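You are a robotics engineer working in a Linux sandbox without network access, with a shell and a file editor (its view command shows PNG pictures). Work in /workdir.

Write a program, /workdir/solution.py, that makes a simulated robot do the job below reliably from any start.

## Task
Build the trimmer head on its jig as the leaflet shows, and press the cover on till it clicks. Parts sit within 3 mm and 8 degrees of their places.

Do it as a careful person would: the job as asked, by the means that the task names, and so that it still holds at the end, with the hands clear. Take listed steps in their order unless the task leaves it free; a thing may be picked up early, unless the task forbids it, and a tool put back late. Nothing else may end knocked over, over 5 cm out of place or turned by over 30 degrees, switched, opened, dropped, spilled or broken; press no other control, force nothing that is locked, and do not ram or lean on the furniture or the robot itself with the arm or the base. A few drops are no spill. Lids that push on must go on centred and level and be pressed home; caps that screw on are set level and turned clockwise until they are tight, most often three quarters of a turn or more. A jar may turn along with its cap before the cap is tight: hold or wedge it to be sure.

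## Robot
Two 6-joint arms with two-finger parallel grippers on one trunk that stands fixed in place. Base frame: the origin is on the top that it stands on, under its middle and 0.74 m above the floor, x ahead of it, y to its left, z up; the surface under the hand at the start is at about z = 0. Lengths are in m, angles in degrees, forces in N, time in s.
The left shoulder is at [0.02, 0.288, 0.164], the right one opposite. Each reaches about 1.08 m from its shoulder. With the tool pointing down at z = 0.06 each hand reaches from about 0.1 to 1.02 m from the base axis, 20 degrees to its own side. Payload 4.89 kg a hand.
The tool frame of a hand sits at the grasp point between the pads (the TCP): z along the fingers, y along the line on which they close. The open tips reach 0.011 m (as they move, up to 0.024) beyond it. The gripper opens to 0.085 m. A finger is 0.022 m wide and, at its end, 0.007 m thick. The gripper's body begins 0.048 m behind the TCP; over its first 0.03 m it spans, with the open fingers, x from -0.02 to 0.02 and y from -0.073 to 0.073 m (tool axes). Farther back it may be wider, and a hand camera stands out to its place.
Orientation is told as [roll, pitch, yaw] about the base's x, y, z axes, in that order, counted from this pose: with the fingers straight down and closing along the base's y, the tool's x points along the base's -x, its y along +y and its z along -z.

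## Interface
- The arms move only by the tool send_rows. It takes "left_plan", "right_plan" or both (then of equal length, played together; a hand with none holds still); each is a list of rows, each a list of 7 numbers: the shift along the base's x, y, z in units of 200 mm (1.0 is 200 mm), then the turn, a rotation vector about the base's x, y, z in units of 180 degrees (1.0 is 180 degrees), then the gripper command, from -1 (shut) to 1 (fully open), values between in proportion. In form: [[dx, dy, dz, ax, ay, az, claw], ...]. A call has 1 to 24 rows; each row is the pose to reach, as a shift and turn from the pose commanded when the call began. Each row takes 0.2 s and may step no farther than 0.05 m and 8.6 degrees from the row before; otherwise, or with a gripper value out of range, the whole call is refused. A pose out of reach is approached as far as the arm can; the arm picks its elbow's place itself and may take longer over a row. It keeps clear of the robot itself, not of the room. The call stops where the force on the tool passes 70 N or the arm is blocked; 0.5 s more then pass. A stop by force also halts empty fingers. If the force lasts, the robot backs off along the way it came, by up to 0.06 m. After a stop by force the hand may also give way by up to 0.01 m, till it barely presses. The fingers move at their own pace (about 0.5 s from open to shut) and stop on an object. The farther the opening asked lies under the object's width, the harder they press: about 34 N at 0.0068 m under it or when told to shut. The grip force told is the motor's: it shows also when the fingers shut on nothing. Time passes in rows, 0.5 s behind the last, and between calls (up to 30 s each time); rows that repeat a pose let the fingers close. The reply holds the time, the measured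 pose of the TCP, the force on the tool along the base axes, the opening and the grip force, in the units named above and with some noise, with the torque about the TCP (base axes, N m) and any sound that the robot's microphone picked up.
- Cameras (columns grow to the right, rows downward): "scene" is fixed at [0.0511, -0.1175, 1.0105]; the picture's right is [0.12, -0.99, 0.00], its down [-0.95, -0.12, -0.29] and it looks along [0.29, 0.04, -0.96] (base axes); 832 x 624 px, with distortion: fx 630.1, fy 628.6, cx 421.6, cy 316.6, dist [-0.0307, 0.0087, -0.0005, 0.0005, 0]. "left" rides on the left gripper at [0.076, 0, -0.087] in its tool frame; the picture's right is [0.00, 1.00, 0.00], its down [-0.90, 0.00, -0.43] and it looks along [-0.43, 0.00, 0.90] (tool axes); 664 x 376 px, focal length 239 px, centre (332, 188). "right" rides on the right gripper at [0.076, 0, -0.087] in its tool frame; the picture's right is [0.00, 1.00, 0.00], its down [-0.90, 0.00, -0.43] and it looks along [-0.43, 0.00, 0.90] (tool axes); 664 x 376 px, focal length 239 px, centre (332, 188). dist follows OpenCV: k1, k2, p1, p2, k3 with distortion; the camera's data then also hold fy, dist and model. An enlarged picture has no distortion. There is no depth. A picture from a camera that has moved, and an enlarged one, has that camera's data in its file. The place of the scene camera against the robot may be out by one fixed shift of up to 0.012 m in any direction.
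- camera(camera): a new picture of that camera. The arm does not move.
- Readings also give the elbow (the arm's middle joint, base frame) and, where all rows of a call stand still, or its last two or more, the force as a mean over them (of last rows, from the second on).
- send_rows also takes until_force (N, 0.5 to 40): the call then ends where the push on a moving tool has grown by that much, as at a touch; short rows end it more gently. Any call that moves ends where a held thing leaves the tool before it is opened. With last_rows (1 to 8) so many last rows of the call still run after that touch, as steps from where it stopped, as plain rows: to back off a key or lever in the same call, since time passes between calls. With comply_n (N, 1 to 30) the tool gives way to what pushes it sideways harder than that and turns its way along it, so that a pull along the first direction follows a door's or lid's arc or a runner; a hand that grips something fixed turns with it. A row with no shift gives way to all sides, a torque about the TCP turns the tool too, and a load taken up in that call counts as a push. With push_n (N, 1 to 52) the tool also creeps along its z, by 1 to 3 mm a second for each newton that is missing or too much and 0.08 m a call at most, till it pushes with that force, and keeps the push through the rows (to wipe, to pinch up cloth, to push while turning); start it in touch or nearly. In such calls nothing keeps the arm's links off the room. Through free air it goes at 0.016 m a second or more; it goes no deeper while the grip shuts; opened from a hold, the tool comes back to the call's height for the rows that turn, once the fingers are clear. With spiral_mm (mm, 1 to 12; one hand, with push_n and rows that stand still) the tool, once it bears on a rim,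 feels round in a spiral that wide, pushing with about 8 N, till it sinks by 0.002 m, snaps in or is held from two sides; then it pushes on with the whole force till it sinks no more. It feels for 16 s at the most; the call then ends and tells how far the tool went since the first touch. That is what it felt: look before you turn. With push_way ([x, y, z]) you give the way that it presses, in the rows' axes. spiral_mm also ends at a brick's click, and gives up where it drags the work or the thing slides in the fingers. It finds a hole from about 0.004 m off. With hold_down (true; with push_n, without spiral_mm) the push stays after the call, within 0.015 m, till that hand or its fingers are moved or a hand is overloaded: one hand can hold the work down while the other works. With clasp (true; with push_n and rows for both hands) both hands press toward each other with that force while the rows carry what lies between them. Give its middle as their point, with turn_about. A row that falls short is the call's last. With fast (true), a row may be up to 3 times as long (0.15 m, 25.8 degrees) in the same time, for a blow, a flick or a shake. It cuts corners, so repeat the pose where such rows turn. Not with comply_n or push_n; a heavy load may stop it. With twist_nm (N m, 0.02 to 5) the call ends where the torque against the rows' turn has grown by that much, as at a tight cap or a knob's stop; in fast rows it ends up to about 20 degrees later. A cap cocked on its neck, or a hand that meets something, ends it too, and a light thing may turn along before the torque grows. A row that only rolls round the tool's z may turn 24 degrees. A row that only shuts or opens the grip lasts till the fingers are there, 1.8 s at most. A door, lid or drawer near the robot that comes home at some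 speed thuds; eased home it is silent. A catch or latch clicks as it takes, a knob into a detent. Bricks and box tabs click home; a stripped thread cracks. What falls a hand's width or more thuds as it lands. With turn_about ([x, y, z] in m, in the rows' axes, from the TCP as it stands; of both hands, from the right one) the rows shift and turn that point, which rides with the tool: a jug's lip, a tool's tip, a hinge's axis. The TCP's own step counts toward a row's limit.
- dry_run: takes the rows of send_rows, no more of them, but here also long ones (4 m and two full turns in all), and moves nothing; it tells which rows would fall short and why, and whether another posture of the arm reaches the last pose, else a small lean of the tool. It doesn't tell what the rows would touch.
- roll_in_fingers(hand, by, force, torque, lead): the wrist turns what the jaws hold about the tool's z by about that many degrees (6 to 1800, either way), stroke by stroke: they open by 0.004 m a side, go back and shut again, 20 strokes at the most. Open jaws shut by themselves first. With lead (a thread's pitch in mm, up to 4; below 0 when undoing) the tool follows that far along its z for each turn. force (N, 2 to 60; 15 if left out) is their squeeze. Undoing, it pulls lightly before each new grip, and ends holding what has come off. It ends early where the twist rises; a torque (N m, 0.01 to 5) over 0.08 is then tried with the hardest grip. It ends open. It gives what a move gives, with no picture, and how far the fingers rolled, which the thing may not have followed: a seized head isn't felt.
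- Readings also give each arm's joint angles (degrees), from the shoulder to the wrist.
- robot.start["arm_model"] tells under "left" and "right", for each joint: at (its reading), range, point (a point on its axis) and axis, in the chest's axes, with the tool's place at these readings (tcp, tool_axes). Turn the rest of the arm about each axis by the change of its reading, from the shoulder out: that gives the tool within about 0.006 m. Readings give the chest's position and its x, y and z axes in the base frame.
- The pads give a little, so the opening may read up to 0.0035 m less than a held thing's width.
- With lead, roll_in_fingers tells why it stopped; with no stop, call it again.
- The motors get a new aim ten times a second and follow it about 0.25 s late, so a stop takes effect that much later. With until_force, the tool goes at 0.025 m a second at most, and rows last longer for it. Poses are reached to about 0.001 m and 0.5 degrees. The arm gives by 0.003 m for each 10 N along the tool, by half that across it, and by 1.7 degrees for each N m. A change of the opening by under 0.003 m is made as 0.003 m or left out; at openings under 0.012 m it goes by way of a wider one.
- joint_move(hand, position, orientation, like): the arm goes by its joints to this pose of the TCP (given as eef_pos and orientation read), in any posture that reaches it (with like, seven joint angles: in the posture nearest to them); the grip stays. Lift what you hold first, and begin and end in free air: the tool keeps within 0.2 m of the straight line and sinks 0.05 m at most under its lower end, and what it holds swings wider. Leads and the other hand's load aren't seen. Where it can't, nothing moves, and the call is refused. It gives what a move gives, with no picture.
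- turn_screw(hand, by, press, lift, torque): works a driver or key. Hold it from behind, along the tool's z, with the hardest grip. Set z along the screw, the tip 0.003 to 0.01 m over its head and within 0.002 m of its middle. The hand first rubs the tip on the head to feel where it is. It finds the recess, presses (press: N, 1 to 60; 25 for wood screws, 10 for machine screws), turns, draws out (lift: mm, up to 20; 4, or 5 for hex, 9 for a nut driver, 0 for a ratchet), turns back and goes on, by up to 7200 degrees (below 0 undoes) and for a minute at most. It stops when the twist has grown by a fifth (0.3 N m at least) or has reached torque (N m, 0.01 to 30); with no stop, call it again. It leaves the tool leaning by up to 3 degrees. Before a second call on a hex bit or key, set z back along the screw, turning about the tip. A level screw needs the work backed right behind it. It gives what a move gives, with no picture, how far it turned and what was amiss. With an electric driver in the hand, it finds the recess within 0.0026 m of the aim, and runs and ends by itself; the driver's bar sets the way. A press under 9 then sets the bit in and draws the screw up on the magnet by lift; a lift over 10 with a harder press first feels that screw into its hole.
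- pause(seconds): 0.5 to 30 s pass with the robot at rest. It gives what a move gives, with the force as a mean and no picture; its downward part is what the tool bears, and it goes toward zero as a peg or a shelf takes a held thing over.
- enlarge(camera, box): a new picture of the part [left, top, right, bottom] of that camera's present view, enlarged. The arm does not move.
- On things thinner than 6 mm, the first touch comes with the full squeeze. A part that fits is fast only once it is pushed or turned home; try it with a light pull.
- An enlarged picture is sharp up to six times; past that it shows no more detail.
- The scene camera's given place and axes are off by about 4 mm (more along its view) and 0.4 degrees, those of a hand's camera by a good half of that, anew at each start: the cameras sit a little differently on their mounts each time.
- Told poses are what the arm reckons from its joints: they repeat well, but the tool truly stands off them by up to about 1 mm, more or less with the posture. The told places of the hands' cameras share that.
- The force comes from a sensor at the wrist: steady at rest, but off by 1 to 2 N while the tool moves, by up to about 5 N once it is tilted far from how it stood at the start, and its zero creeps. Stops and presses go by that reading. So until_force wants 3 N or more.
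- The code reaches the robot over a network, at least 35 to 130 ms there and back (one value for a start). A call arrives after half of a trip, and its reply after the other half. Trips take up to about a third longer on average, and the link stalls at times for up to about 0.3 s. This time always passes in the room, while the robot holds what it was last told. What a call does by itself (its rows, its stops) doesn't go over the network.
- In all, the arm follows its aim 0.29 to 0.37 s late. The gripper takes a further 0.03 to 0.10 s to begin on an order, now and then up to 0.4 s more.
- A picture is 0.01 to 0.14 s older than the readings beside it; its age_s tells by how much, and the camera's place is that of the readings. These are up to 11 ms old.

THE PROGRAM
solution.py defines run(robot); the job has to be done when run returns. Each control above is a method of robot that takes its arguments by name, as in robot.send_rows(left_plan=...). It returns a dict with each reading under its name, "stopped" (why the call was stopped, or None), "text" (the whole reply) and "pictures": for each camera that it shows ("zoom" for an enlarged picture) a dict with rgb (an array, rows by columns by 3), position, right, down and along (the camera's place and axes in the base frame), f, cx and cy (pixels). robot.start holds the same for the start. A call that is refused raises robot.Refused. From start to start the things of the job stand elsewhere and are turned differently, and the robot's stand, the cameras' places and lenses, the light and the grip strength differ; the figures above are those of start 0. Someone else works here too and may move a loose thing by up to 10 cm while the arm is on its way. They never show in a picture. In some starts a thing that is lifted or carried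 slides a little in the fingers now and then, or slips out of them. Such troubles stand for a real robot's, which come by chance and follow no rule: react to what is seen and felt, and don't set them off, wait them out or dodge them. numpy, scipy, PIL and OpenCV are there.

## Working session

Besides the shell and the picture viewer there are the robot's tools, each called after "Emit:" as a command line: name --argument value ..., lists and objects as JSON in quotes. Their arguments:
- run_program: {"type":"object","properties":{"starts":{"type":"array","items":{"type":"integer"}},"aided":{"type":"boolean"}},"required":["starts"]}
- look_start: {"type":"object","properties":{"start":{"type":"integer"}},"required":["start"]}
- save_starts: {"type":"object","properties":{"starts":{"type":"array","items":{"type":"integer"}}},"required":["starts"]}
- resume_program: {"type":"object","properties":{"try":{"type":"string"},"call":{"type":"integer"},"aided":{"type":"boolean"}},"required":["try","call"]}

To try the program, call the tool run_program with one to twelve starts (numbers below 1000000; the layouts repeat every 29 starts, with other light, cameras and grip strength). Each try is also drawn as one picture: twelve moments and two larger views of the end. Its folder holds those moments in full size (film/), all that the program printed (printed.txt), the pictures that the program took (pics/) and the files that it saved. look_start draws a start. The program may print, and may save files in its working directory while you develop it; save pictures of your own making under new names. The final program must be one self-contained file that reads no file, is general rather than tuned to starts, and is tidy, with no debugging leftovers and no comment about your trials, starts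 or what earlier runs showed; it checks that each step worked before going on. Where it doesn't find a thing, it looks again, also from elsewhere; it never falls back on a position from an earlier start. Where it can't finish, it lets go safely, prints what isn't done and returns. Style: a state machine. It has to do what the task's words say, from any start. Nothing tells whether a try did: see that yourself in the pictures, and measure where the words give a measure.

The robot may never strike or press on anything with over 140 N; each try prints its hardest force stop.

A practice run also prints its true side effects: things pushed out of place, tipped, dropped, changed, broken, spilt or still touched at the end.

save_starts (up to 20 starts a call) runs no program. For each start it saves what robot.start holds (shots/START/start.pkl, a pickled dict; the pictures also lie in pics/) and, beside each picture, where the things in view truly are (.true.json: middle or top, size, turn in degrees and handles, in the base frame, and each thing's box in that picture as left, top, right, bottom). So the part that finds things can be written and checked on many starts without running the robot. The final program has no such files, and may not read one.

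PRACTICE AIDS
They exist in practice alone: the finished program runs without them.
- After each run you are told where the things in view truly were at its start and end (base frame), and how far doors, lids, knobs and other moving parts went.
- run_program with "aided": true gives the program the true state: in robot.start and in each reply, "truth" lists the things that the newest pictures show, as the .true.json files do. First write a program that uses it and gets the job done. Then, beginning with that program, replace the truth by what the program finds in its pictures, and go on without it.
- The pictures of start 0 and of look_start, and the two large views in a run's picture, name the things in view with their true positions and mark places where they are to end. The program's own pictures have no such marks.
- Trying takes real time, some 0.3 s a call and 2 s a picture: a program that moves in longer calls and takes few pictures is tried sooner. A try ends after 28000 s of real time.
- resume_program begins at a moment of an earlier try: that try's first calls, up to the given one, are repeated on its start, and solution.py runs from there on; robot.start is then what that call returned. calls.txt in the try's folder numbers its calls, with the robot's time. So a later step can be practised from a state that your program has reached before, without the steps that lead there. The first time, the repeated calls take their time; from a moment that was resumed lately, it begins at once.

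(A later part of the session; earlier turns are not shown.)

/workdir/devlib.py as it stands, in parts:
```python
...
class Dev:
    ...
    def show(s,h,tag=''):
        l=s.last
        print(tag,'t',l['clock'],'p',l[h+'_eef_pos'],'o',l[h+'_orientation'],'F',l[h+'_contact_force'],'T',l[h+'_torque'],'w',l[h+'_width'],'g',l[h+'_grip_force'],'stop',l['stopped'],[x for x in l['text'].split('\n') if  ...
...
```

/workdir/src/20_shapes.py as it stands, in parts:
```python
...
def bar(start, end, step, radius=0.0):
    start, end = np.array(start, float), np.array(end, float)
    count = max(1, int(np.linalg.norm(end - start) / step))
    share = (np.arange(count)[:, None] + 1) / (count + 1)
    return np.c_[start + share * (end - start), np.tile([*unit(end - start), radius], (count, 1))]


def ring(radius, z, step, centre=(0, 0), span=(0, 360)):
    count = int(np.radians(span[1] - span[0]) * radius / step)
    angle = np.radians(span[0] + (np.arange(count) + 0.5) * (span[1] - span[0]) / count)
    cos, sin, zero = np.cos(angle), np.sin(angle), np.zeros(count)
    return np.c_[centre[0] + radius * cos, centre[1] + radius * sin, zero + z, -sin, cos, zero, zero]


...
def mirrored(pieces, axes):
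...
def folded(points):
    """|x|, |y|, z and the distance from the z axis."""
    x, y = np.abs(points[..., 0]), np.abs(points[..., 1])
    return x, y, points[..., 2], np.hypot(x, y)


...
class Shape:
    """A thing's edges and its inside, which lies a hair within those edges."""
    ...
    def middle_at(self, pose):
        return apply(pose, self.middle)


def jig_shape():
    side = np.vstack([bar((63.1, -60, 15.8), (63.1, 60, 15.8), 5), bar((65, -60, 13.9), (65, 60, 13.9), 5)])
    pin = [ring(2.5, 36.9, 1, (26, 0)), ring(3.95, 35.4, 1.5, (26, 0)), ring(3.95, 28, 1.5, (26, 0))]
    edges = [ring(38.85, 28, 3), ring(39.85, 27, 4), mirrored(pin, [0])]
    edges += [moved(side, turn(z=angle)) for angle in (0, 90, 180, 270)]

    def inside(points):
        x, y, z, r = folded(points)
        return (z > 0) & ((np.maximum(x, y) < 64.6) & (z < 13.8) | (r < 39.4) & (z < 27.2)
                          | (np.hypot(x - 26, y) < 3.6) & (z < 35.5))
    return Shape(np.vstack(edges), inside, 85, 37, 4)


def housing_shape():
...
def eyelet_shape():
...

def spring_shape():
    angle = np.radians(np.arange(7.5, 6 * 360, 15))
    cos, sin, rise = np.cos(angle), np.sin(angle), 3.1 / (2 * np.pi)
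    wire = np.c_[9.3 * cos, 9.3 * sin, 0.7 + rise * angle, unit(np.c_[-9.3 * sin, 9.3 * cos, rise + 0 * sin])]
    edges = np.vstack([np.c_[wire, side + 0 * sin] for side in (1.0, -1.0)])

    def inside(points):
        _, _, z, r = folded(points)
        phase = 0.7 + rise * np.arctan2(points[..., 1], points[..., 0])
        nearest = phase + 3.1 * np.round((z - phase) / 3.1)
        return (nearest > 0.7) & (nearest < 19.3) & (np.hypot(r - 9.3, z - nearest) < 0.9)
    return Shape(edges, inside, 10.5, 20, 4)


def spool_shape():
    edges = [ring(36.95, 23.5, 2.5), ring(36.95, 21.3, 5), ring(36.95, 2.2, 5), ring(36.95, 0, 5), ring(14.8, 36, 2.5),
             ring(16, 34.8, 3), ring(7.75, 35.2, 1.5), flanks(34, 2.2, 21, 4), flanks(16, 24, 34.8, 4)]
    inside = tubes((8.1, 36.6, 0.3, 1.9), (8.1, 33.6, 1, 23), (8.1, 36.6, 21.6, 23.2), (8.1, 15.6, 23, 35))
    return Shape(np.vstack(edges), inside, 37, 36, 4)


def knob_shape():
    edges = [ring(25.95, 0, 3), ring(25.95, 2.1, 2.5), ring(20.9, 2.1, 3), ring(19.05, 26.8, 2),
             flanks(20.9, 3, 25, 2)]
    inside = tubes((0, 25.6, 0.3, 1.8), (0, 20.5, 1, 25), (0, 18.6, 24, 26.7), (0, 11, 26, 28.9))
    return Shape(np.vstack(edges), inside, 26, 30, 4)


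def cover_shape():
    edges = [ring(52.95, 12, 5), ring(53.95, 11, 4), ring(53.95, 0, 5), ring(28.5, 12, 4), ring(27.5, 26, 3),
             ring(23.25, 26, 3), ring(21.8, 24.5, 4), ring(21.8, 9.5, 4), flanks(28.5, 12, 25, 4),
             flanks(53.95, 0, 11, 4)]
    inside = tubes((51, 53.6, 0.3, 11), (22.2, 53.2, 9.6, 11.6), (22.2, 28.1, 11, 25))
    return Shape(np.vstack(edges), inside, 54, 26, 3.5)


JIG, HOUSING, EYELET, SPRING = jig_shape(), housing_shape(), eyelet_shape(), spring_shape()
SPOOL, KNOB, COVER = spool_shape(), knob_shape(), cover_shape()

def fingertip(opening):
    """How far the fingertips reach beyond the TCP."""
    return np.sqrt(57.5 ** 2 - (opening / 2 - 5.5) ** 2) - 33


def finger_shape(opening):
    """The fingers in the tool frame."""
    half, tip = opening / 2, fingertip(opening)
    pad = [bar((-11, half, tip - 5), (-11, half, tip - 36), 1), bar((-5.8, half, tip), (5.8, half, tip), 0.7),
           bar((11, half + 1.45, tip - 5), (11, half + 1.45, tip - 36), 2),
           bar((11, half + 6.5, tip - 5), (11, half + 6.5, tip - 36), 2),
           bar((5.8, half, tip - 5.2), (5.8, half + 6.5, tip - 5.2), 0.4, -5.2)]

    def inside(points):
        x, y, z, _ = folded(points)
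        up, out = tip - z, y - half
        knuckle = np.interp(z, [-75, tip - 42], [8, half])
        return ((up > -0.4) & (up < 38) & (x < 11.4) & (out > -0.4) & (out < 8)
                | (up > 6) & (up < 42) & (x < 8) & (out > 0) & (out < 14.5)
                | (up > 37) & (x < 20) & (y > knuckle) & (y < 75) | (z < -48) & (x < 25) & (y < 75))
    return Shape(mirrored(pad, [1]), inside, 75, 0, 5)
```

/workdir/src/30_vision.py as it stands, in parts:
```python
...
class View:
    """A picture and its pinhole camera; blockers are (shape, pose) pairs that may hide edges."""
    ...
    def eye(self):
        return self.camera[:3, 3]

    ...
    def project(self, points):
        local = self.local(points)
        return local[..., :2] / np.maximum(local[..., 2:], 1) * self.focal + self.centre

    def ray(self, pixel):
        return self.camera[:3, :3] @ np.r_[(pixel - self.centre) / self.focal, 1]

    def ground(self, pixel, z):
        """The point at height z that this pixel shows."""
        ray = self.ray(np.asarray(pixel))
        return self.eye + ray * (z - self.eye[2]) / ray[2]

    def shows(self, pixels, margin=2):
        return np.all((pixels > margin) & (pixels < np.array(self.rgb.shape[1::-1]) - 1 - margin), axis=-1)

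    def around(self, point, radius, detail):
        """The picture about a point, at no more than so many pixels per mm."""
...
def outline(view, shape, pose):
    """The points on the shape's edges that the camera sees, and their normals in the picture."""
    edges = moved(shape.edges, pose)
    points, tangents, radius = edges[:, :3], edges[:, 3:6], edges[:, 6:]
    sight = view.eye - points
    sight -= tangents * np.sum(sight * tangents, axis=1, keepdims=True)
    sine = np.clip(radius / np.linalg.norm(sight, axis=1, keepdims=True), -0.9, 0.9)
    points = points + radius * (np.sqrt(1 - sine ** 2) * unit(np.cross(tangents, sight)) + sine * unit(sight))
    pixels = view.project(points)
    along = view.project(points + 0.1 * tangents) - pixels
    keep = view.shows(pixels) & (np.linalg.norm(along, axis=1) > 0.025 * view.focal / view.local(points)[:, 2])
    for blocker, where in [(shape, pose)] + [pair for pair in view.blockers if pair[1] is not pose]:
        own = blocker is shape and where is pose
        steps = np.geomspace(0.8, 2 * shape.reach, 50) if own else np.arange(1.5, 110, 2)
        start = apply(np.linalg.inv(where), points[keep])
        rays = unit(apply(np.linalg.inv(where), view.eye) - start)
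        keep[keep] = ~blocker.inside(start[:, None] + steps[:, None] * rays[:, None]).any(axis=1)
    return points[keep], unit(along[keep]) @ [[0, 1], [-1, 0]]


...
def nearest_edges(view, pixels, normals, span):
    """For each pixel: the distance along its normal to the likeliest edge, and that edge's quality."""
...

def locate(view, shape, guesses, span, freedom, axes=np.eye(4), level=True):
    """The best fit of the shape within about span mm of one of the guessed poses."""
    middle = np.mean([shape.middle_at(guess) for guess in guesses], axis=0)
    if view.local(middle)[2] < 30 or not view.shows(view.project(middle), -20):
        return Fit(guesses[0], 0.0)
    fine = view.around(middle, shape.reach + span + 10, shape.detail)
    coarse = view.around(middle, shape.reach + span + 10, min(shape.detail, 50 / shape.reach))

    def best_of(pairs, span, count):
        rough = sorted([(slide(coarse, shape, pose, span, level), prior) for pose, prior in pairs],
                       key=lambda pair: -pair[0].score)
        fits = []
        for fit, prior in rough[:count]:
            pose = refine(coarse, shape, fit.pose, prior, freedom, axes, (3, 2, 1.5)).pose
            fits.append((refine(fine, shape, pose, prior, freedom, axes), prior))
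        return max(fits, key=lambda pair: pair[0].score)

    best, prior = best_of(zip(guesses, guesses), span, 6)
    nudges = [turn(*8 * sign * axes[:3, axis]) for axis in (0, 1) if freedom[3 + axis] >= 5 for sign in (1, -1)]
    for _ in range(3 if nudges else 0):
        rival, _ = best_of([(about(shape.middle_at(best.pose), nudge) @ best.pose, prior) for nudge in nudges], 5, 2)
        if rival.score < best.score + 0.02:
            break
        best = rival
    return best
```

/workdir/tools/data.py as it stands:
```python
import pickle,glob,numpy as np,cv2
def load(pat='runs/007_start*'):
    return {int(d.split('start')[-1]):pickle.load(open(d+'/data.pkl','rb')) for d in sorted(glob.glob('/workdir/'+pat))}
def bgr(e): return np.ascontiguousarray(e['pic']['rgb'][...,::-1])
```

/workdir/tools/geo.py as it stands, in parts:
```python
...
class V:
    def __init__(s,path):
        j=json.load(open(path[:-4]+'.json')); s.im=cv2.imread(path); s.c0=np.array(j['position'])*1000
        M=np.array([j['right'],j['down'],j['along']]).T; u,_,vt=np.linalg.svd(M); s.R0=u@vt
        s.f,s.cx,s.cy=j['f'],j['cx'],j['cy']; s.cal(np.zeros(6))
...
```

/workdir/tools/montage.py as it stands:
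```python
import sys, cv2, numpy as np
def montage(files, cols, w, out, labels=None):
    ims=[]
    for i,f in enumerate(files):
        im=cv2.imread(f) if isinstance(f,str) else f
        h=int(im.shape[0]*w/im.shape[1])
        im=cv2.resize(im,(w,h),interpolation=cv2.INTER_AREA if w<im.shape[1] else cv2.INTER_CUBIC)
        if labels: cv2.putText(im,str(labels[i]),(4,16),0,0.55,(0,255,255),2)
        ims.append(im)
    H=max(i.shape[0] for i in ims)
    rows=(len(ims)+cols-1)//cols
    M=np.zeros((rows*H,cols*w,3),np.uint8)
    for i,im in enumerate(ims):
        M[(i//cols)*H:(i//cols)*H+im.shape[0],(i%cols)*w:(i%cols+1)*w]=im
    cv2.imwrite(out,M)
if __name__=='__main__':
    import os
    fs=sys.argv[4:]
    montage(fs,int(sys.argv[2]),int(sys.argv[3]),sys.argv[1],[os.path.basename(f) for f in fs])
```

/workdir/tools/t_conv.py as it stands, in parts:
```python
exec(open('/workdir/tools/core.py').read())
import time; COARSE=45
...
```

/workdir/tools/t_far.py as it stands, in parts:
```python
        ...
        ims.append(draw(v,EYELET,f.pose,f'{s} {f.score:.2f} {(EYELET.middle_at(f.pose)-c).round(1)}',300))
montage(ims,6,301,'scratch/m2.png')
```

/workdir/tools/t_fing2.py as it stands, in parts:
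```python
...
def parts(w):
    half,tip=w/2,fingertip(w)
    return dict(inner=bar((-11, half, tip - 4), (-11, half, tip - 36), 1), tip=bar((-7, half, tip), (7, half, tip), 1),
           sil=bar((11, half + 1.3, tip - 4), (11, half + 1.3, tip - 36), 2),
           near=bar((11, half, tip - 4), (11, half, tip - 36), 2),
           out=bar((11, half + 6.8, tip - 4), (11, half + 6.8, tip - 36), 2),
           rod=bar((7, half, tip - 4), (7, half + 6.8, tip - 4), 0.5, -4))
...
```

```bash
cd /workdir && cat > src/00_head.py <<'EOF'
"""Builds the bump-feed trimmer head on its jig and presses the cover on.

The hand cameras find each part by fitting its edge model. A state machine then takes the
parts in the leaflet's order: it looks, grasps, lowers the part till it touches its seat,
lets go and checks the result before it goes on.
"""
from dataclasses import dataclass, replace
from enum import Enum, auto
from functools import cached_property
from itertools import product
from typing import Callable, Optional

import cv2
import numpy as np
from numpy.linalg import inv, norm
from scipy.spatial.transform import Rotation
from scipy.stats import theilslopes


EOF
cat > src/10_geometry.py <<'EOF'
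# ---------------------------------------------------------------- geometry
# Lengths are in mm, angles in degrees, forces in N; poses are 4 x 4 matrices.

UP = np.array([0.0, 0.0, 1.0])
LEVEL = np.eye(4)
DOWN = np.diag([-1.0, 1.0, -1.0, 1.0])      # the tool pointing down, its camera toward the robot


def shift(x=0.0, y=0.0, z=0.0):
    return placed(LEVEL, (x, y, z))


def turn(x=0.0, y=0.0, z=0.0):
    """The pose that turns by this rotation vector."""
    pose = np.eye(4)
    pose[:3, :3] = Rotation.from_rotvec([x, y, z], degrees=True).as_matrix()
    return pose


def about(point, motion):
    """The same motion, but with this point for its pivot."""
    return shift(*point) @ motion @ shift(*-np.asarray(point))


def placed(orientation, position):
    pose = orientation.copy()
    pose[:3, 3] = position
    return pose


def raised(pose, height):
    """The pose, lifted to this height if it is lower."""
    return shift(z=max(0, height - pose[2, 3])) @ pose


def apply(pose, points):
    return np.asarray(points, float) @ pose[:3, :3].T + pose[:3, 3]


def unit(vectors):
    return vectors / (norm(vectors, axis=-1, keepdims=True) + 1e-12)


def rotation_between(start, end):
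    """The rotation vector, in the outer frame, that turns one pose into the other."""
    return Rotation.from_matrix(end[:3, :3] @ start[:3, :3].T).as_rotvec(degrees=True)


def distance(start, end):
    return norm(end[:3, 3] - start[:3, 3])


def angle(start, end):
    return norm(rotation_between(start, end))


def between(start, end, share):
    return placed(turn(*share * rotation_between(start, end)) @ start,
                  start[:3, 3] + share * (end[:3, 3] - start[:3, 3]))


def way(start, end, step, turn_step=7.5):
    """The poses along the straight way to the end, no more than a step apart."""
    count = int(max(distance(start, end) / step, angle(start, end) / turn_step)) + 1
    return [between(start, end, (index + 1) / count) for index in range(count)]


def swing(start, end):
    """The shortest turn that takes one direction to the other."""
    axis = np.cross(start, end)
    return turn(*unit(axis) * np.degrees(np.arctan2(norm(axis), np.dot(start, end))))


def lean(pose):
    """The angle between a pose's z axis and the vertical."""
    return np.degrees(np.arccos(min(1.0, abs(pose[2, 2]))))


def heading(direction):
    return np.degrees(np.arctan2(direction[1], direction[0]))


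EOF
python - <<'EOF'
s=open('src/20_shapes.py').read()
s=s.replace('np.linalg.norm','norm').replace('np.linalg.inv','inv')
s=s.replace("""    angle = np.radians(span[0] + (np.arange(count) + 0.5) * (span[1] - span[0]) / count)
    cos, sin, zero = np.cos(angle), np.sin(angle), np.zeros(count)""","""    phase = np.radians(span[0] + (np.arange(count) + 0.5) * (span[1] - span[0]) / count)
    cos, sin, zero = np.cos(phase), np.sin(phase), np.zeros(count)""")
s=s.replace("turn(z=angle)) for angle in","turn(z=spin)) for spin in")
a=s.index("def spring_shape"); b=s.index("def spool_shape")
s=s[:a]+'''def spring_shape():
    radius, pitch, foot = 9.3, 3.1, 0.7
    rise = pitch / (2 * np.pi)
    phase = np.radians(np.arange(7.5, 6 * 360, 15))
    cos, sin, ones = np.cos(phase), np.sin(phase), np.ones_like(phase)
    wire = np.c_[radius * cos, radius * sin, foot + rise * phase, unit(np.c_[-radius * sin, radius * cos, rise * ones])]

    def inside(points):
        _, _, z, r = folded(points)
        first = foot + rise * np.arctan2(points[..., 1], points[..., 0])
        nearest = first + pitch * np.round((z - first) / pitch)
        return (nearest > foot) & (nearest < 20 - foot) & (np.hypot(r - radius, z - nearest) < 0.9)
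    return Shape(np.vstack([np.c_[wire, ones], np.c_[wire, -ones]]), inside, 10.5, 20, 4)


'''+s[b:]
a=s.index("JIG, HOUSING, EYELET")
s=s[:a]+'''def fingertip(opening):
    """How far the fingertips reach beyond the TCP."""
    return np.sqrt(57.5 ** 2 - (opening / 2 - 5.5) ** 2) - 33


def finger_shape(opening):
    """The fingers in the tool frame."""
    half, tip = opening / 2, fingertip(opening)
    pad = [bar((-11, half, tip - 5), (-11, half, tip - 36), 1), bar((-5.8, half, tip), (5.8, half, tip), 0.7),
           bar((11, half + 1.45, tip - 5), (11, half + 1.45, tip - 36), 2),
           bar((11, half + 6.5, tip - 5), (11, half + 6.5, tip - 36), 2),
           bar((5.8, half, tip - 5.2), (5.8, half + 6.5, tip - 5.2), 0.4, -5.2)]

    def inside(points):
        x, y, z, _ = folded(points)
        up, out = tip - z, y - half
        rounded = np.hypot(np.maximum(x - 5.8, 0), np.maximum(5.2 - up, 0)) < 4.9
        knuckle = np.interp(z, [-75, tip - 42], [8, half])
        return (rounded & (up < 38) & (out > 0.2) & (out < 6.3) | (up > 7) & (up < 42) & (x < 7) & (out > 1) & (out < 14)
                | (up > 39) & (x < 20) & (y > knuckle) & (y < 75) | (z < -52) & (x < 25) & (y < 75))
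    return Shape(mirrored(pad, [1]), inside, 75, 0, 5)


def gripper_points(opening):
    """Points all over the gripper and the wrist, in the tool frame."""
    half, tip = opening / 2, fingertip(opening)
    blocks = [((-11, half, tip - 38), (11, half + 6.5, tip), 6),            # pad
              ((-7, half + 7, tip - 42), (7, half + 13.5, tip - 7), 7),     # finger
              ((-19, half - 6, -48), (19, half + 32, tip - 42), 13),        # linkage
              ((-20, 0, -95), (20, 73, -48), 20),                           # body
              ((-53, 0, -125), (38, 38, -82), 25),                          # palm
              ((38, 0, -118), (100, 62, -83), 21),                          # camera
              ((-46, 0, -300), (46, 46, -125), 35)]                         # wrist
    points = np.vstack([list(product(*(np.linspace(a, b, int(np.ceil((b - a) / step)) + 1) for a, b in zip(low, high))))
                        for low, high, step in blocks])
    return np.vstack([points, points * [1, -1, 1]])


'''
open('src/20_shapes.py','w').write(s)
s=open('src/30_vision.py').read()
s=s.replace('np.linalg.norm','norm').replace('np.linalg.inv','inv')
s=s.replace('''    def ray(self, pixel):
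        return self.camera[:3, :3] @ np.r_[(pixel - self.centre) / self.focal, 1]

    def ground(self, pixel, z):
        """The point at height z that this pixel shows."""
        ray = self.ray(np.asarray(pixel))
        return self.eye + ray * (z - self.eye[2]) / ray[2]
''','''    def ray(self, pixels):
        return (pixels - self.centre) / self.focal @ self.camera[:3, :2].T + self.camera[:3, 2]

    def ground(self, pixels, z):
        """The points at height z that these pixels show."""
        ray = self.ray(pixels)
        return self.eye + ray * (z - self.eye[2]) / ray[..., 2:]
''')
a=s.index("    for blocker, where in [(shape"); b=s.index("        start = apply(inv(where)")
s=s[:a]+'''    for blocker, where in [(shape, pose), *view.blockers]:
        steps = np.geomspace(0.8, 2 * shape.reach, 50) if where is pose else np.geomspace(1, 130, 70)
'''+s[b:]
s=s.replace("axes=np.eye(4), level=True","axes=LEVEL, level=True")
s=s.rstrip()+"\n\n\n"
open('src/30_vision.py','w').write(s)
EOF
cat > src/40_bench.py <<'EOF'
# ---------------------------------------------------------------- parts and bench

@dataclass(frozen=True, eq=False)
class Kind:
    """What is known about a kind of part."""
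    shape: Shape
    colour: Optional[tuple]     # log red/green, blue/green and brightness; None for bare metal
    sure: float                 # the score from which a fit is believed
    rests: list                 # (height of its middle, orientation) for each way that it may lie
    freedom: tuple              # how far it may be from such a rest
    round: bool = True
    width: float = 0            # across the place where it is held
    depths: tuple = ()          # heights of the fingertips over its bottom, the best first


def spun(height, orientation, step, until=180):
    return [(height, turn(z=spin) @ orientation) for spin in range(0, until, step)]


FIXED, FLAT, TILTED = (30, 30, 0.5, 0.3, 0.3, 30), (30, 30, 0.5, 2, 2, 30), (30, 30, 6, 12, 12, 30)
JIG = Kind(jig_shape(), (-0.25, 0.24, -0.26), 0.45, spun(18.5, turn(z=-90), 10), FIXED, False)
HOUSING = Kind(housing_shape(), (0.04, -0.05, -1.0), 0.45, spun(20, LEVEL, 10), TILTED, False, 14, (15,))
EYELET = Kind(eyelet_shape(), None, 0.45,
              spun(11, LEVEL, 10) + spun(10, turn(x=90), 10) + spun(5.4, turn(y=90), 10), FLAT, False, 10, (6, 11.5))
SPRING = Kind(spring_shape(), None, 0.35,
              spun(10, LEVEL, 60, 360) + [rest for roll in (0, 120, 240)
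                                          for rest in spun(10.4, turn(y=90) @ turn(z=roll), 15)],
              FLAT, True, 21, (6, 11.5))
SPOOL = Kind(spool_shape(), (0.02, -0.11, 0.4), 0.48, [(18, LEVEL)], TILTED, True, 32, (25,))
KNOB = Kind(knob_shape(), (0.67, -0.83, 0.0), 0.45, [(15, LEVEL)], TILTED, True, 42, (7, 12))
COVER = Kind(cover_shape(), (0.38, 0.2, -0.33), 0.42, [(13, LEVEL)], TILTED, True, 57, (13.5,))
PAPER = (0.02, -0.09, 0.3)


@dataclass(eq=False)
class Part:
    name: str
    kind: Kind
    base: Optional["Part"] = None           # the part that it goes on
    offset: Optional[np.ndarray] = None     # its seat, in the frame of that part
    pose: Optional[np.ndarray] = None       # where it is; None while that is not known
    last_seen: Optional[np.ndarray] = None
    seated: bool = False

    @property
    def shape(self):
        return self.kind.shape

    @property
    def middle(self):
        return self.shape.middle_at(self.pose)

    @property
    def points(self):
        return apply(self.pose, self.shape.edges[:, :3])

    @property
    def seat(self):
        return self.base.pose @ self.offset

    @property
    def frame(self):
        """Its pose about its middle, without the spin of a round part."""
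        return placed(swing(UP, self.pose[:3, 2]) if self.kind.round else self.pose, self.middle)

    def lose(self):
        self.last_seen, self.pose = self.middle, None


@dataclass
class Prism:
    """An upright obstacle: aside tells how far points are from its outline."""
    aside: Callable
    top: float

    def gaps(self, points):
        return np.maximum(self.aside(points), points[..., 2] - self.top)


def plane(top):
    return Prism(lambda points: np.full(points.shape[:-1], -1e3), top)


def block(pose, half_x, half_y, top):
    return Prism(lambda points: np.max(np.abs(apply(inv(pose), points)[..., :2]) - [half_x, half_y], axis=-1), top)


def column(centre, radius, top, bore=-1e3):
    def aside(points):
        r = norm(points[..., :2] - centre[:2], axis=-1)
        return np.maximum(r - radius, bore - r)
    return Prism(aside, top)


def leaning_sheet(foot, slope):
    """The leaflet, which leans back from the line x = foot + slope * y."""
    return Prism(lambda points: 0.89 * (foot + points @ [-1, slope, 0.51]), 265)


class Bench:
    """The kit, the places of its parts and the room that is left for the hands."""

    def __init__(self):
        self.jig = Part("jig", JIG, seated=True)
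        housing = Part("housing", HOUSING, self.jig, shift(z=28) @ turn(z=90))
        spool = Part("spool", SPOOL, housing, shift(z=11))
        self.parts = [housing,
                      Part("first eyelet", EYELET, housing, shift(43.55, 0, 13.5)),
                      Part("second eyelet", EYELET, housing, shift(-43.55, 0, 13.5)),
                      Part("spring", SPRING, housing, shift(z=4)),
                      spool,
                      Part("knob", KNOB, spool, shift(z=23.5)),
                      Part("cover", COVER, housing, shift(z=27))]
        self.leaflet = leaning_sheet(540, 0)

    def others(self, part):
        return [other for other in [self.jig, *self.parts] if other is not part and other.pose is not None]

    def blockers(self, part, point):
        """The things that may hide some of a part at this point."""
        return [(other.shape, other.pose) for other in self.others(part)
                if norm(other.middle - point) < other.shape.reach + part.shape.reach + 50]

    def supports(self, part):
        """The table, the kit board, the jig and the other parts."""
        found = [plane(0)]
        for other in self.others(part):
            pose, z = other.pose, other.pose[2, 3]
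            if other.kind is JIG:
                found += [block(pose, 120, 325, z), column(apply(pose, [-75, -115, 0]), 6, z + 7),
                          block(pose, 65, 65, z + 16), column(other.middle, 40, z + 28),
                          *(column(apply(pose, [x, 0, 0]), 4, z + 37) for x in (-26, 26))]
            elif other.kind is HOUSING and other.seated:
                found += [column(other.middle, 50, z + 4), column(other.middle, 50, z + 36, 42),
                          column(other.middle, 7, z + 40)]
            else:
                points = other.points
                radius = norm(points[:, :2] - other.middle[:2], axis=1).max()
                found.append(column(other.middle, radius + 1, points[:, 2].max() + 1))
        return found

    def obstacles(self, part):
        return self.supports(part) + [self.leaflet]

    def floors(self, part, point, radius):
        """The heights on which the part could rest within the radius of this point."""
        spots = point + radius * np.array(list(product(np.linspace(-1, 1, 9), np.linspace(-1, 1, 9), [0])))
        tops = np.max([np.where(prism.aside(spots) < 0, prism.top, 0) for prism in self.supports(part)], axis=0)
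        heights, counts = np.unique(tops.round(1), return_counts=True)
        return heights[counts >= 4]


def least_gap(obstacles, points):
    return min(prism.gaps(points).min() for prism in obstacles)


def crowding(obstacles, points):
    """A cost that grows as the points come near the obstacles, and steeply where they would touch."""
    gaps = np.array([prism.gaps(points).min() for prism in obstacles])
    return np.sum(np.clip(1 - gaps / 8, 0, 1) ** 2 * 2 + np.maximum(1 - gaps, 0) * 10)


def clear_of(obstacles, pose, points, margin):
    """The pose, lifted until the points that ride with it keep this margin."""
    for _ in range(200):
        missing = margin - least_gap(obstacles, apply(pose, points))
        if missing < 0.01:
            break
        pose = shift(z=min(missing + 0.05, 3)) @ pose
    return pose


class Overview:
    """A wide picture from high above, which suggests spots that are worth a closer look."""

    def __init__(self, view):
        rgb = view.rgb.astype(np.float32)
        self.scale = view.focal / view.eye[2]
        self.places = view.ground(np.dstack(np.indices(rgb.shape[:2])[::-1]), 20)
        self.grey = np.sqrt(cv2.GaussianBlur(rgb.mean(axis=2), (0, 0), self.scale) + 8)
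        tone = cv2.GaussianBlur(rgb, (0, 0), 1.5 * self.scale) + 12
        bright = np.log(tone.mean(axis=2))
        self.colour = np.dstack([np.log(tone[..., 0] / tone[..., 1]), np.log(tone[..., 2] / tone[..., 1]),
                                 np.maximum(bright - np.median(bright), -1)])
        self.squarely = np.cos(np.arctan(norm(self.places[..., :2] - view.eye[:2], axis=2) / view.eye[2]))

    def likeness(self, colour):
        return np.exp(-0.5 * np.sum(((self.colour - colour) / [0.14, 0.14, 0.28]) ** 2, axis=2)).astype(np.float32)

    def spots(self, part, bench, count):
        """(merit, point) for the likeliest places: patches of its colour, or glints for bare metal."""
        radius = part.shape.radius * self.scale
        if part.kind.colour is None:
            merit = np.sqrt(np.maximum(cv2.cornerMinEigenVal(self.grey, int(2 * radius)), 0))
        else:
            like = self.likeness(part.kind.colour)
            merit = cv2.GaussianBlur(like, (0, 0), 0.7 * radius) - cv2.GaussianBlur(like, (0, 0), 1.4 * radius)
        merit *= self.squarely * (np.abs(self.places[..., 1]) < 530) * (self.places[..., 0] > 60)
        merit[bench.leaflet.aside(self.places) < 0] *= 0.1
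        for other in bench.others(part):
            merit[norm(self.places[..., :2] - other.middle[:2], axis=2) < other.shape.reach + 5] *= 0.1
        found = []
        for _ in range(count):
            best = np.unravel_index(merit.argmax(), merit.shape)
            found.append((merit[best], self.places[best]))
            merit[norm(self.places - self.places[best], axis=2) < part.shape.radius + 12] = 0
        return found

    def paper_edge(self, jig):
        """Points along the near edge of the white paper behind the kit board."""
        places = self.places * [1, 1, 0]
        paper = (self.likeness(PAPER) > 0.4) & (apply(inv(jig.pose), places)[..., 0] > 122)
        paper = cv2.erode(paper.astype(np.uint8), np.ones((3, 3))).astype(bool) & (np.abs(places[..., 1]) < 400)
        columns = np.flatnonzero(paper.any(axis=0))
        return places[paper.argmax(axis=0)[columns], columns]


EOF
cat > tools/core.py <<'EOF'
import glob,sys
sys.path.insert(0,'/workdir/tools')
for _f in sorted(glob.glob('/workdir/src/[0-9]*.py')): exec(compile(open(_f).read(),_f,'exec'))
from data import load,bgr
from montage import montage
def tool_of(e):
    T=np.eye(4); T[:3,:3]=Rotation.from_euler('xyz',e['ori'],degrees=True).as_matrix()@np.diag([-1,1,-1]); T[:3,3]=np.array(e['pos'])*1000; return T
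def view_of(e,cal=np.eye(4),fingers=True):
    p=e['pic']; C=np.eye(4); C[:3,:3]=Rotation.from_matrix(np.array([p['right'],p['down'],p['along']]).T).as_matrix(); C[:3,3]=p['position']*1000
    return View(p['rgb'],C@cal,p['f'],np.array([p['cx'],p['cy']])-0.5,[(finger_shape(e['w']*1000),tool_of(e))] if fingers else [])
def draw(view,shape,pose,label='',size=300,rad=None):
    v=view.around(apply(pose,shape.middle),rad or shape.reach*1.25,99); k=size/max(v.rgb.shape[:2])
    im=cv2.resize((255*(v.rgb[...,::-1]/255.)**0.6).astype(np.uint8),None,fx=k,fy=k,interpolation=cv2.INTER_CUBIC)
    P,n=outline(v,shape,pose)
    if len(P):
        off,q=nearest_edges(v,v.project(P),n,1.5)
        for a,g in zip(v.project(P),q*np.exp(-(off/1.1)**2)): cv2.circle(im,tuple(int(round((x+.5)*k-.5)) for x in a),1,(0,255,0) if g>.4 else (0,0,255),-1)
    out=np.zeros((size+1,size+1,3),np.uint8); out[:im.shape[0],:im.shape[1]]=im
    cv2.putText(out,label,(3,14),0,0.45,(0,255,255),1); return out
def calib(e):
    v=view_of(e,fingers=False); T=tool_of(e); F=finger_shape(e['w']*1000)
    f=locate(v,F,[T@shift(z=z) for z in(-3,0,3)],8,(3,3,3,.25,.25,.25),T,level=False)
    return np.linalg.inv(v.camera)@T@np.linalg.inv(f.pose)@v.camera
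np.set_printoptions(precision=2,suppress=True,linewidth=200)
EOF
cat > tools/t_over.py <<'EOF'
exec(open('/workdir/tools/core.py').read())
import time
D=load(); ims=[]
for s in D:
    B=Bench(); O=[]; T=[]
    for e in D[s]:
        if e['tag']=='full':
            v=view_of(e); v=replace(v,rgb=v.rgb[:222,136:528],centre=v.centre-[136,0]); O.append(Overview(v)); T+=e['truth']
    def tr(n): return np.unique(np.array([t['centre'] for t in T if t['name'].endswith(n)])*1000,axis=0)
    out=[]; t0=time.process_time()
    for p in [B.jig]+sorted(B.parts,key=lambda p:p.kind.colour is None):
        sp=sorted([x for o in O for x in o.spots(p,B,8)],key=lambda x:-x[0]); C=tr(p.name.split()[-1])
        C=[c for c in C if all(norm(c[:2]-o.middle[:2])>3 for o in B.others(p))]
        d=[[norm(c[:2]-x[1][:2]) for c in C] for x in sp]; k=next((i for i,x in enumerate(d) if min(x)<max(12,p.shape.radius*.4)),None)
        c=C[int(np.argmin(d[k or 0]))]; out.append(f'{p.name[:3]} {k} {min(d[k or 0]):.0f}'); p.pose=shift(*c-p.shape.middle)
        if p is B.jig:
            E=np.vstack([o.paper_edge(p) for o in O]); L=[t for t in T if t['name'].endswith('leaflet')][0]
            if len(E)>30:
                sl,ft=theilslopes(E[:,0],E[:,1],method='joint')[:2]; B.leaflet=leaning_sheet(ft,sl)
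                out.append(f"leaf n{len(E)} {ft+sl*L['centre'][1]*1000:.0f} {-np.degrees(sl):.1f} true {L['centre'][0]*1000-96.5:.0f} {L['yaw']+90}")
            else: out.append(f"noleaf {L['centre'][0]*1000-96.5:.0f}")
    print(s,' | '.join(out),round(time.process_time()-t0,1))
EOF
python tools/t_over.py
```

```text
33 jig 0 15 | leaf n377 488 -5.0 true 486 -5.0 | hou 0 3 | spo 0 5 | kno 0 6 | cov 0 7 | fir 2 3 | sec 6 5 | spr 0 10 0.5
37 jig 0 20 | noleaf 554 | hou 0 8 | spo 0 8 | kno 0 5 | cov 0 13 | fir 1 11 | sec 7 1 | spr 0 4 0.4
38 jig 0 23 | leaf n391 524 -0.6 true 526 -1.0 | hou 0 6 | spo 0 1 | kno 0 3 | cov 0 13 | fir 1 4 | sec 1 6 | spr 0 2 0.4
40 jig 0 24 | leaf n367 499 0.8 true 500 1.0 | hou 0 4 | spo 0 4 | kno 0 5 | cov 0 10 | fir 1 5 | sec 2 12 | spr 0 8 0.4
42 jig 0 24 | leaf n206 529 2.3 true 530 2.0 | hou 0 1 | spo 0 3 | kno 0 2 | cov 0 10 | fir 2 7 | sec 3 4 | spr 0 5 0.4
43 jig 0 18 | leaf n348 524 -2.8 true 526 -3.0 | hou 0 3 | spo 0 2 | kno 0 2 | cov 0 8 | fir 0 5 | sec 4 6 | spr 2 9 0.4
44 jig 0 24 | noleaf 548 | hou 0 1 | spo 0 7 | kno 0 5 | cov 0 13 | fir 3 10 | sec None 103 | spr 0 7 0.4
47 jig 0 22 | leaf n383 495 0.0 true 498 0.0 | hou 0 3 | spo 0 9 | kno 0 5 | cov 0 21 | fir 5 6 | sec 5 3 | spr 0 5 0.4
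48 jig 0 19 | leaf n65 500 -0.1 true 548 0.0 | hou 0 3 | spo 0 4 | kno 0 5 | cov 0 6 | fir 2 3 | sec 2 7 | spr 0 10 0.4
51 jig 0 22 | leaf n378 494 0.0 true 494 0.0 | hou 0 2 | spo 0 8 | kno 0 5 | cov 0 14 | fir 3 10 | sec 3 1 | spr 0 1 0.4
54 jig 0 23 | leaf n392 497 -1.7 true 500 -1.0 | hou 0 2 | spo 0 1 | kno 0 1 | cov 0 15 | fir 4 5 | sec 5 4 | spr 1 11 0.4
55 jig 0 25 | leaf n64 501 -0.1 true 550 2.0 | hou 0 5 | spo 0 5 | kno 0 3 | cov 0 20 | fir 1 5 | sec 5 1 | spr 0 8 0.5
```

```bash
cd /workdir && cat > tools/t_over2.py <<'EOF'
exec(open('/workdir/tools/core.py').read())
D=load(); ims=[]
for s in (44,55,37):
    for e in D[s]:
        if e['tag']!='full': continue
        B=Bench(); v=view_of(e); v=replace(v,rgb=v.rgb[:222,136:528],centre=v.centre-[136,0]); o=Overview(v)
        T=[t for x in D[s] if x['tag']=='full' for t in x['truth']]
        for p in [B.jig]+B.parts:
            if p.kind.colour: p.pose=shift(*np.array([t['centre'] for t in T if t['name'].endswith(p.name)][0])*1000-p.shape.middle)
        im=cv2.resize(v.rgb[...,::-1],None,fx=2.4,fy=2.4,interpolation=cv2.INTER_CUBIC)
        for m,P in o.spots(B.parts[1],B,8): cv2.putText(im,f'{m*100:.0f}',tuple(int(x*2.4) for x in v.project(P)),0,.6,(0,0,255),2)
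        for P in o.paper_edge(B.jig): cv2.circle(im,tuple(int(x*2.4) for x in v.project(P+[0,0,20])),1,(255,0,0),-1)
        ims.append(im)
montage(ims,2,940,'scratch/m2.png')
EOF
python tools/t_over2.py
```

```text
(no output)
```

View /workdir/scratch/m2.png

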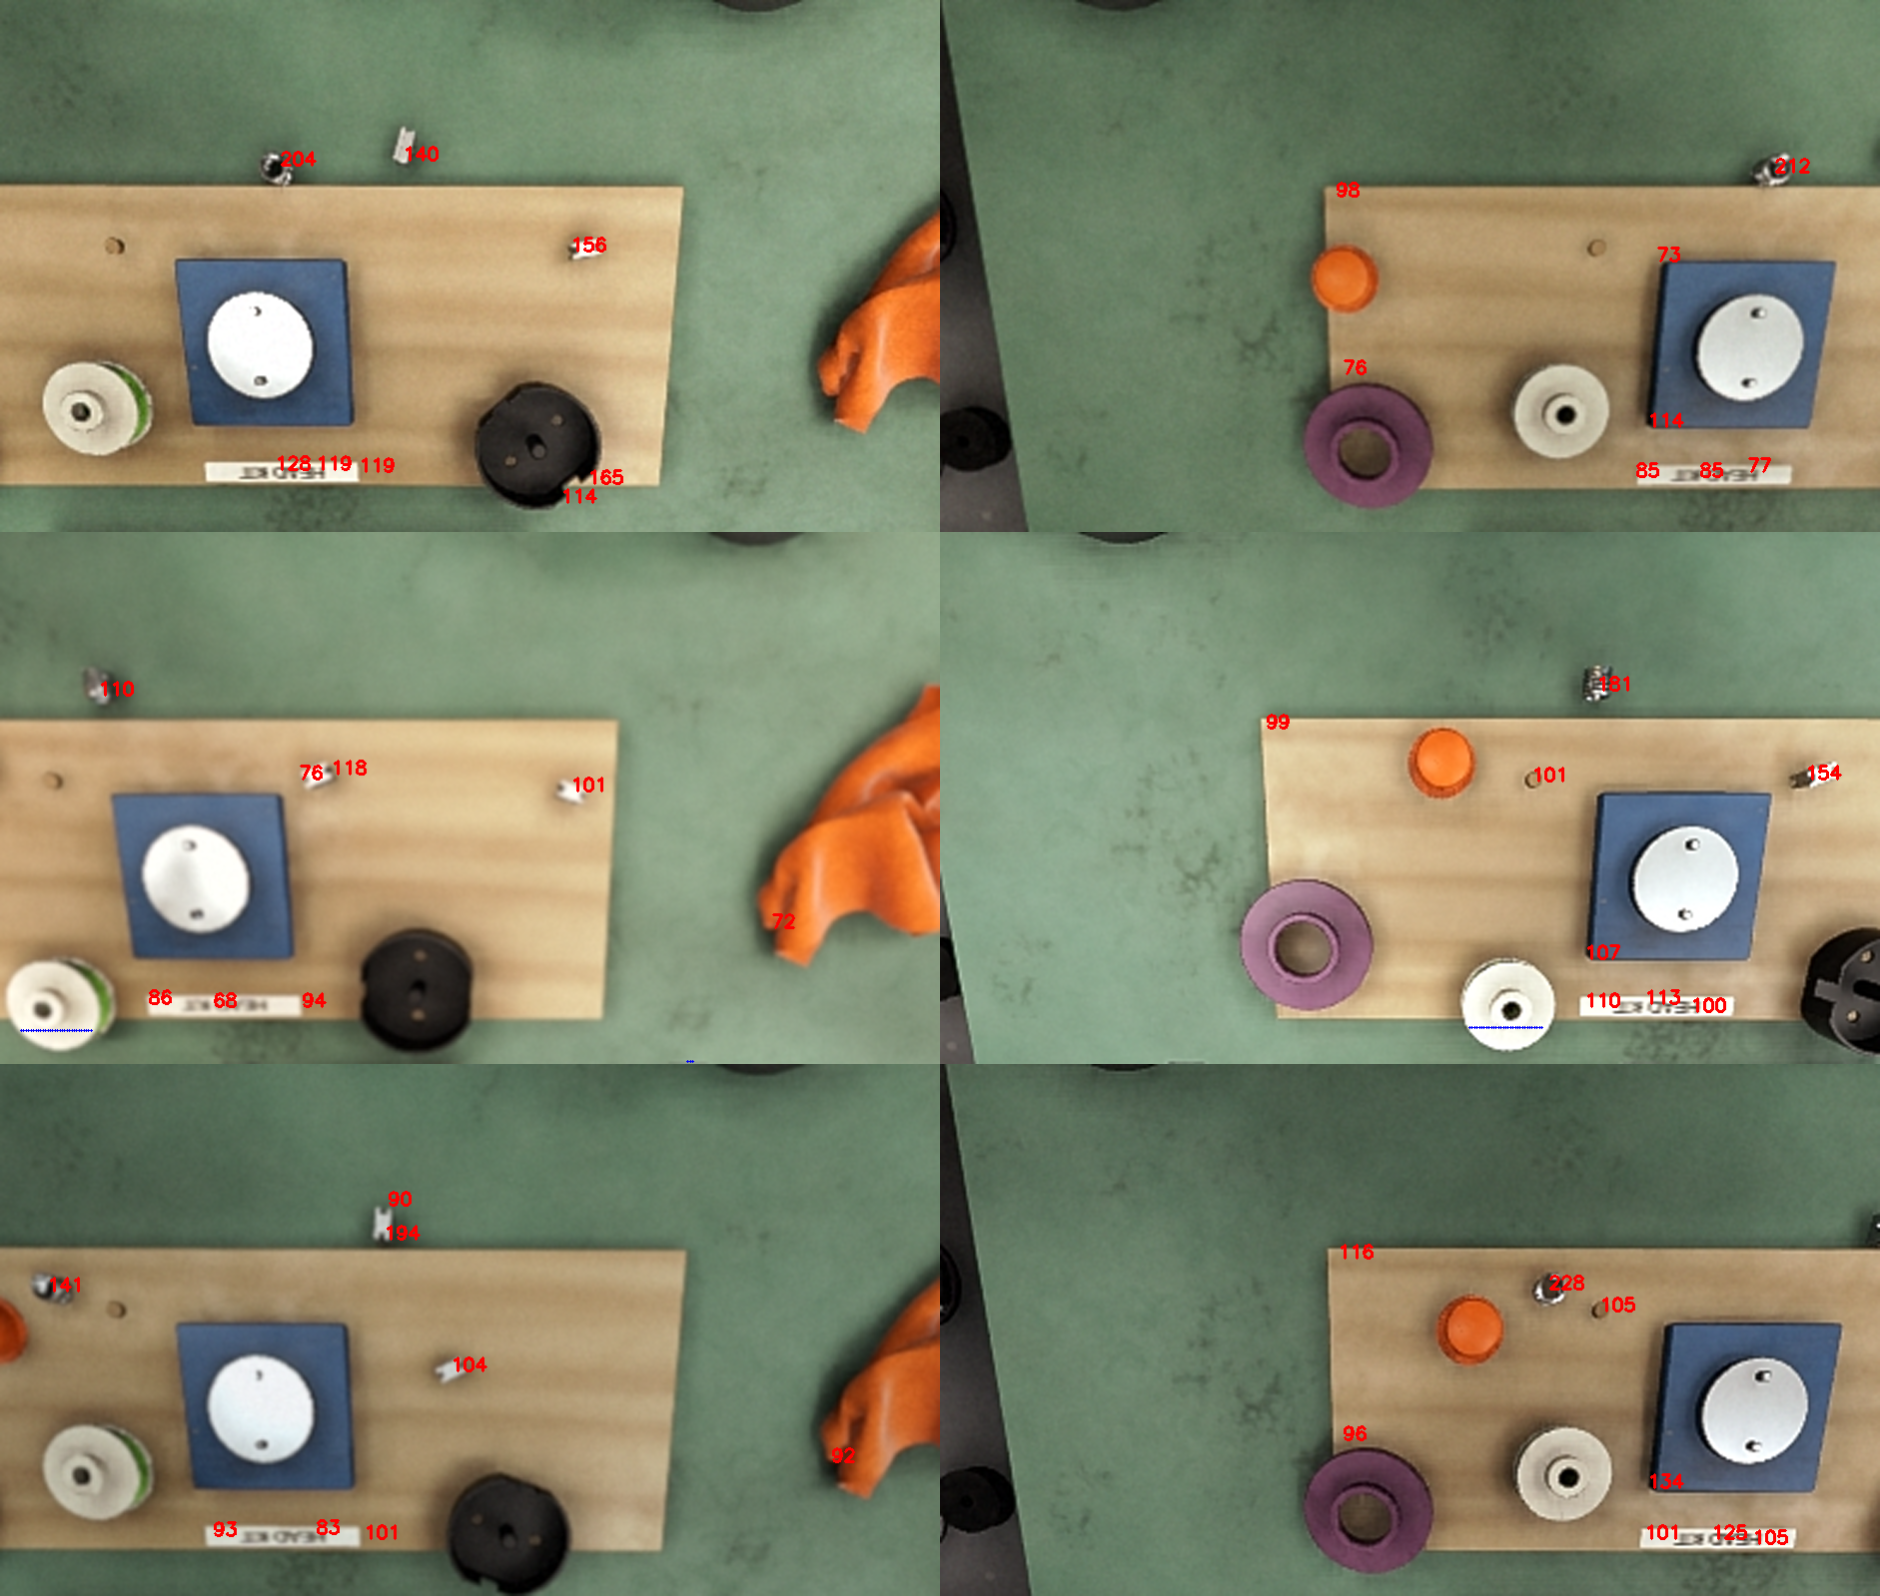

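```bash
cd /workdir && python - <<'EOF'
s=open('src/40_bench.py').read()
s=s.replace('''    def likeness(self, colour):
        return np.exp(-0.5 * np.sum(((self.colour - colour) / [0.14, 0.14, 0.28]) ** 2, axis=2)).astype(np.float32)
''','''    def likeness(self, colour, spread=(0.14, 0.14, 0.28)):
        return np.exp(-0.5 * np.sum(((self.colour - colour) / spread) ** 2, axis=2)).astype(np.float32)
''')
s=s.replace('''            merit = np.sqrt(np.maximum(cv2.cornerMinEigenVal(self.grey, int(2 * radius)), 0))
''','''            corners = np.sqrt(np.maximum(cv2.cornerMinEigenVal(self.grey, int(radius) * 2 + 1), 0))
            merit = cv2.GaussianBlur(corners * self.likeness((0, -0.02, 0), (0.1, 0.1, 9)), (0, 0), 0.7 * radius)
            on_board = apply(inv(bench.jig.pose), self.places)
            merit[(np.abs(on_board[..., 0] - 108) < 18) & (np.abs(on_board[..., 1]) < 65)] *= 0.2     # its label
''')
s=s.replace('''        return places[paper.argmax(axis=0)[columns], columns]''','''        columns = columns if len(columns) > 130 * self.scale else columns[:0]
        return places[paper.argmax(axis=0)[columns], columns]''')
open('src/40_bench.py','w').write(s)
EOF
python tools/t_over.py
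```

```text
33 jig 0 15 | leaf n377 488 -5.0 true 486 -5.0 | hou 0 3 | spo 0 5 | kno 0 6 | cov 0 7 | fir 2 4 | sec 4 3 | spr 0 8 0.5
37 jig 0 20 | noleaf 554 | hou 0 8 | spo 0 8 | kno 0 5 | cov 0 13 | fir 0 5 | sec 1 1 | spr 0 4 0.4
38 jig 0 23 | leaf n391 524 -0.6 true 526 -1.0 | hou 0 6 | spo 0 1 | kno 0 3 | cov 0 13 | fir 1 6 | sec 1 4 | spr 0 1 0.4
40 jig 0 24 | leaf n367 499 0.8 true 500 1.0 | hou 0 4 | spo 0 4 | kno 0 5 | cov 0 10 | fir 2 6 | sec 3 3 | spr 0 10 0.4
42 jig 0 24 | leaf n206 529 2.3 true 530 2.0 | hou 0 1 | spo 0 3 | kno 0 2 | cov 0 10 | fir 1 6 | sec 2 2 | spr 0 4 0.4
43 jig 0 18 | leaf n348 524 -2.8 true 526 -3.0 | hou 0 3 | spo 0 2 | kno 0 2 | cov 0 8 | fir 0 1 | sec 5 3 | spr 0 9 0.4
44 jig 0 24 | noleaf 548 | hou 0 1 | spo 0 7 | kno 0 5 | cov 0 13 | fir 2 2 | sec 2 8 | spr 0 6 0.4
47 jig 0 22 | leaf n383 495 0.0 true 498 0.0 | hou 0 3 | spo 0 9 | kno 0 5 | cov 0 21 | fir 1 8 | sec 2 3 | spr 0 3 0.4
48 jig 0 19 | noleaf 548 | hou 0 3 | spo 0 4 | kno 0 5 | cov 0 6 | fir 2 3 | sec 2 5 | spr 0 10 0.4
51 jig 0 22 | leaf n378 494 0.0 true 494 0.0 | hou 0 2 | spo 0 8 | kno 0 5 | cov 0 14 | fir 2 4 | sec 2 2 | spr 0 1 0.4
54 jig 0 23 | leaf n392 497 -1.7 true 500 -1.0 | hou 0 2 | spo 0 1 | kno 0 1 | cov 0 15 | fir 1 7 | sec 3 4 | spr 0 2 0.4
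55 jig 0 25 | noleaf 550 | hou 0 5 | spo 0 5 | kno 0 3 | cov 0 20 | fir 1 5 | sec 3 1 | spr 0 7 0.4
```

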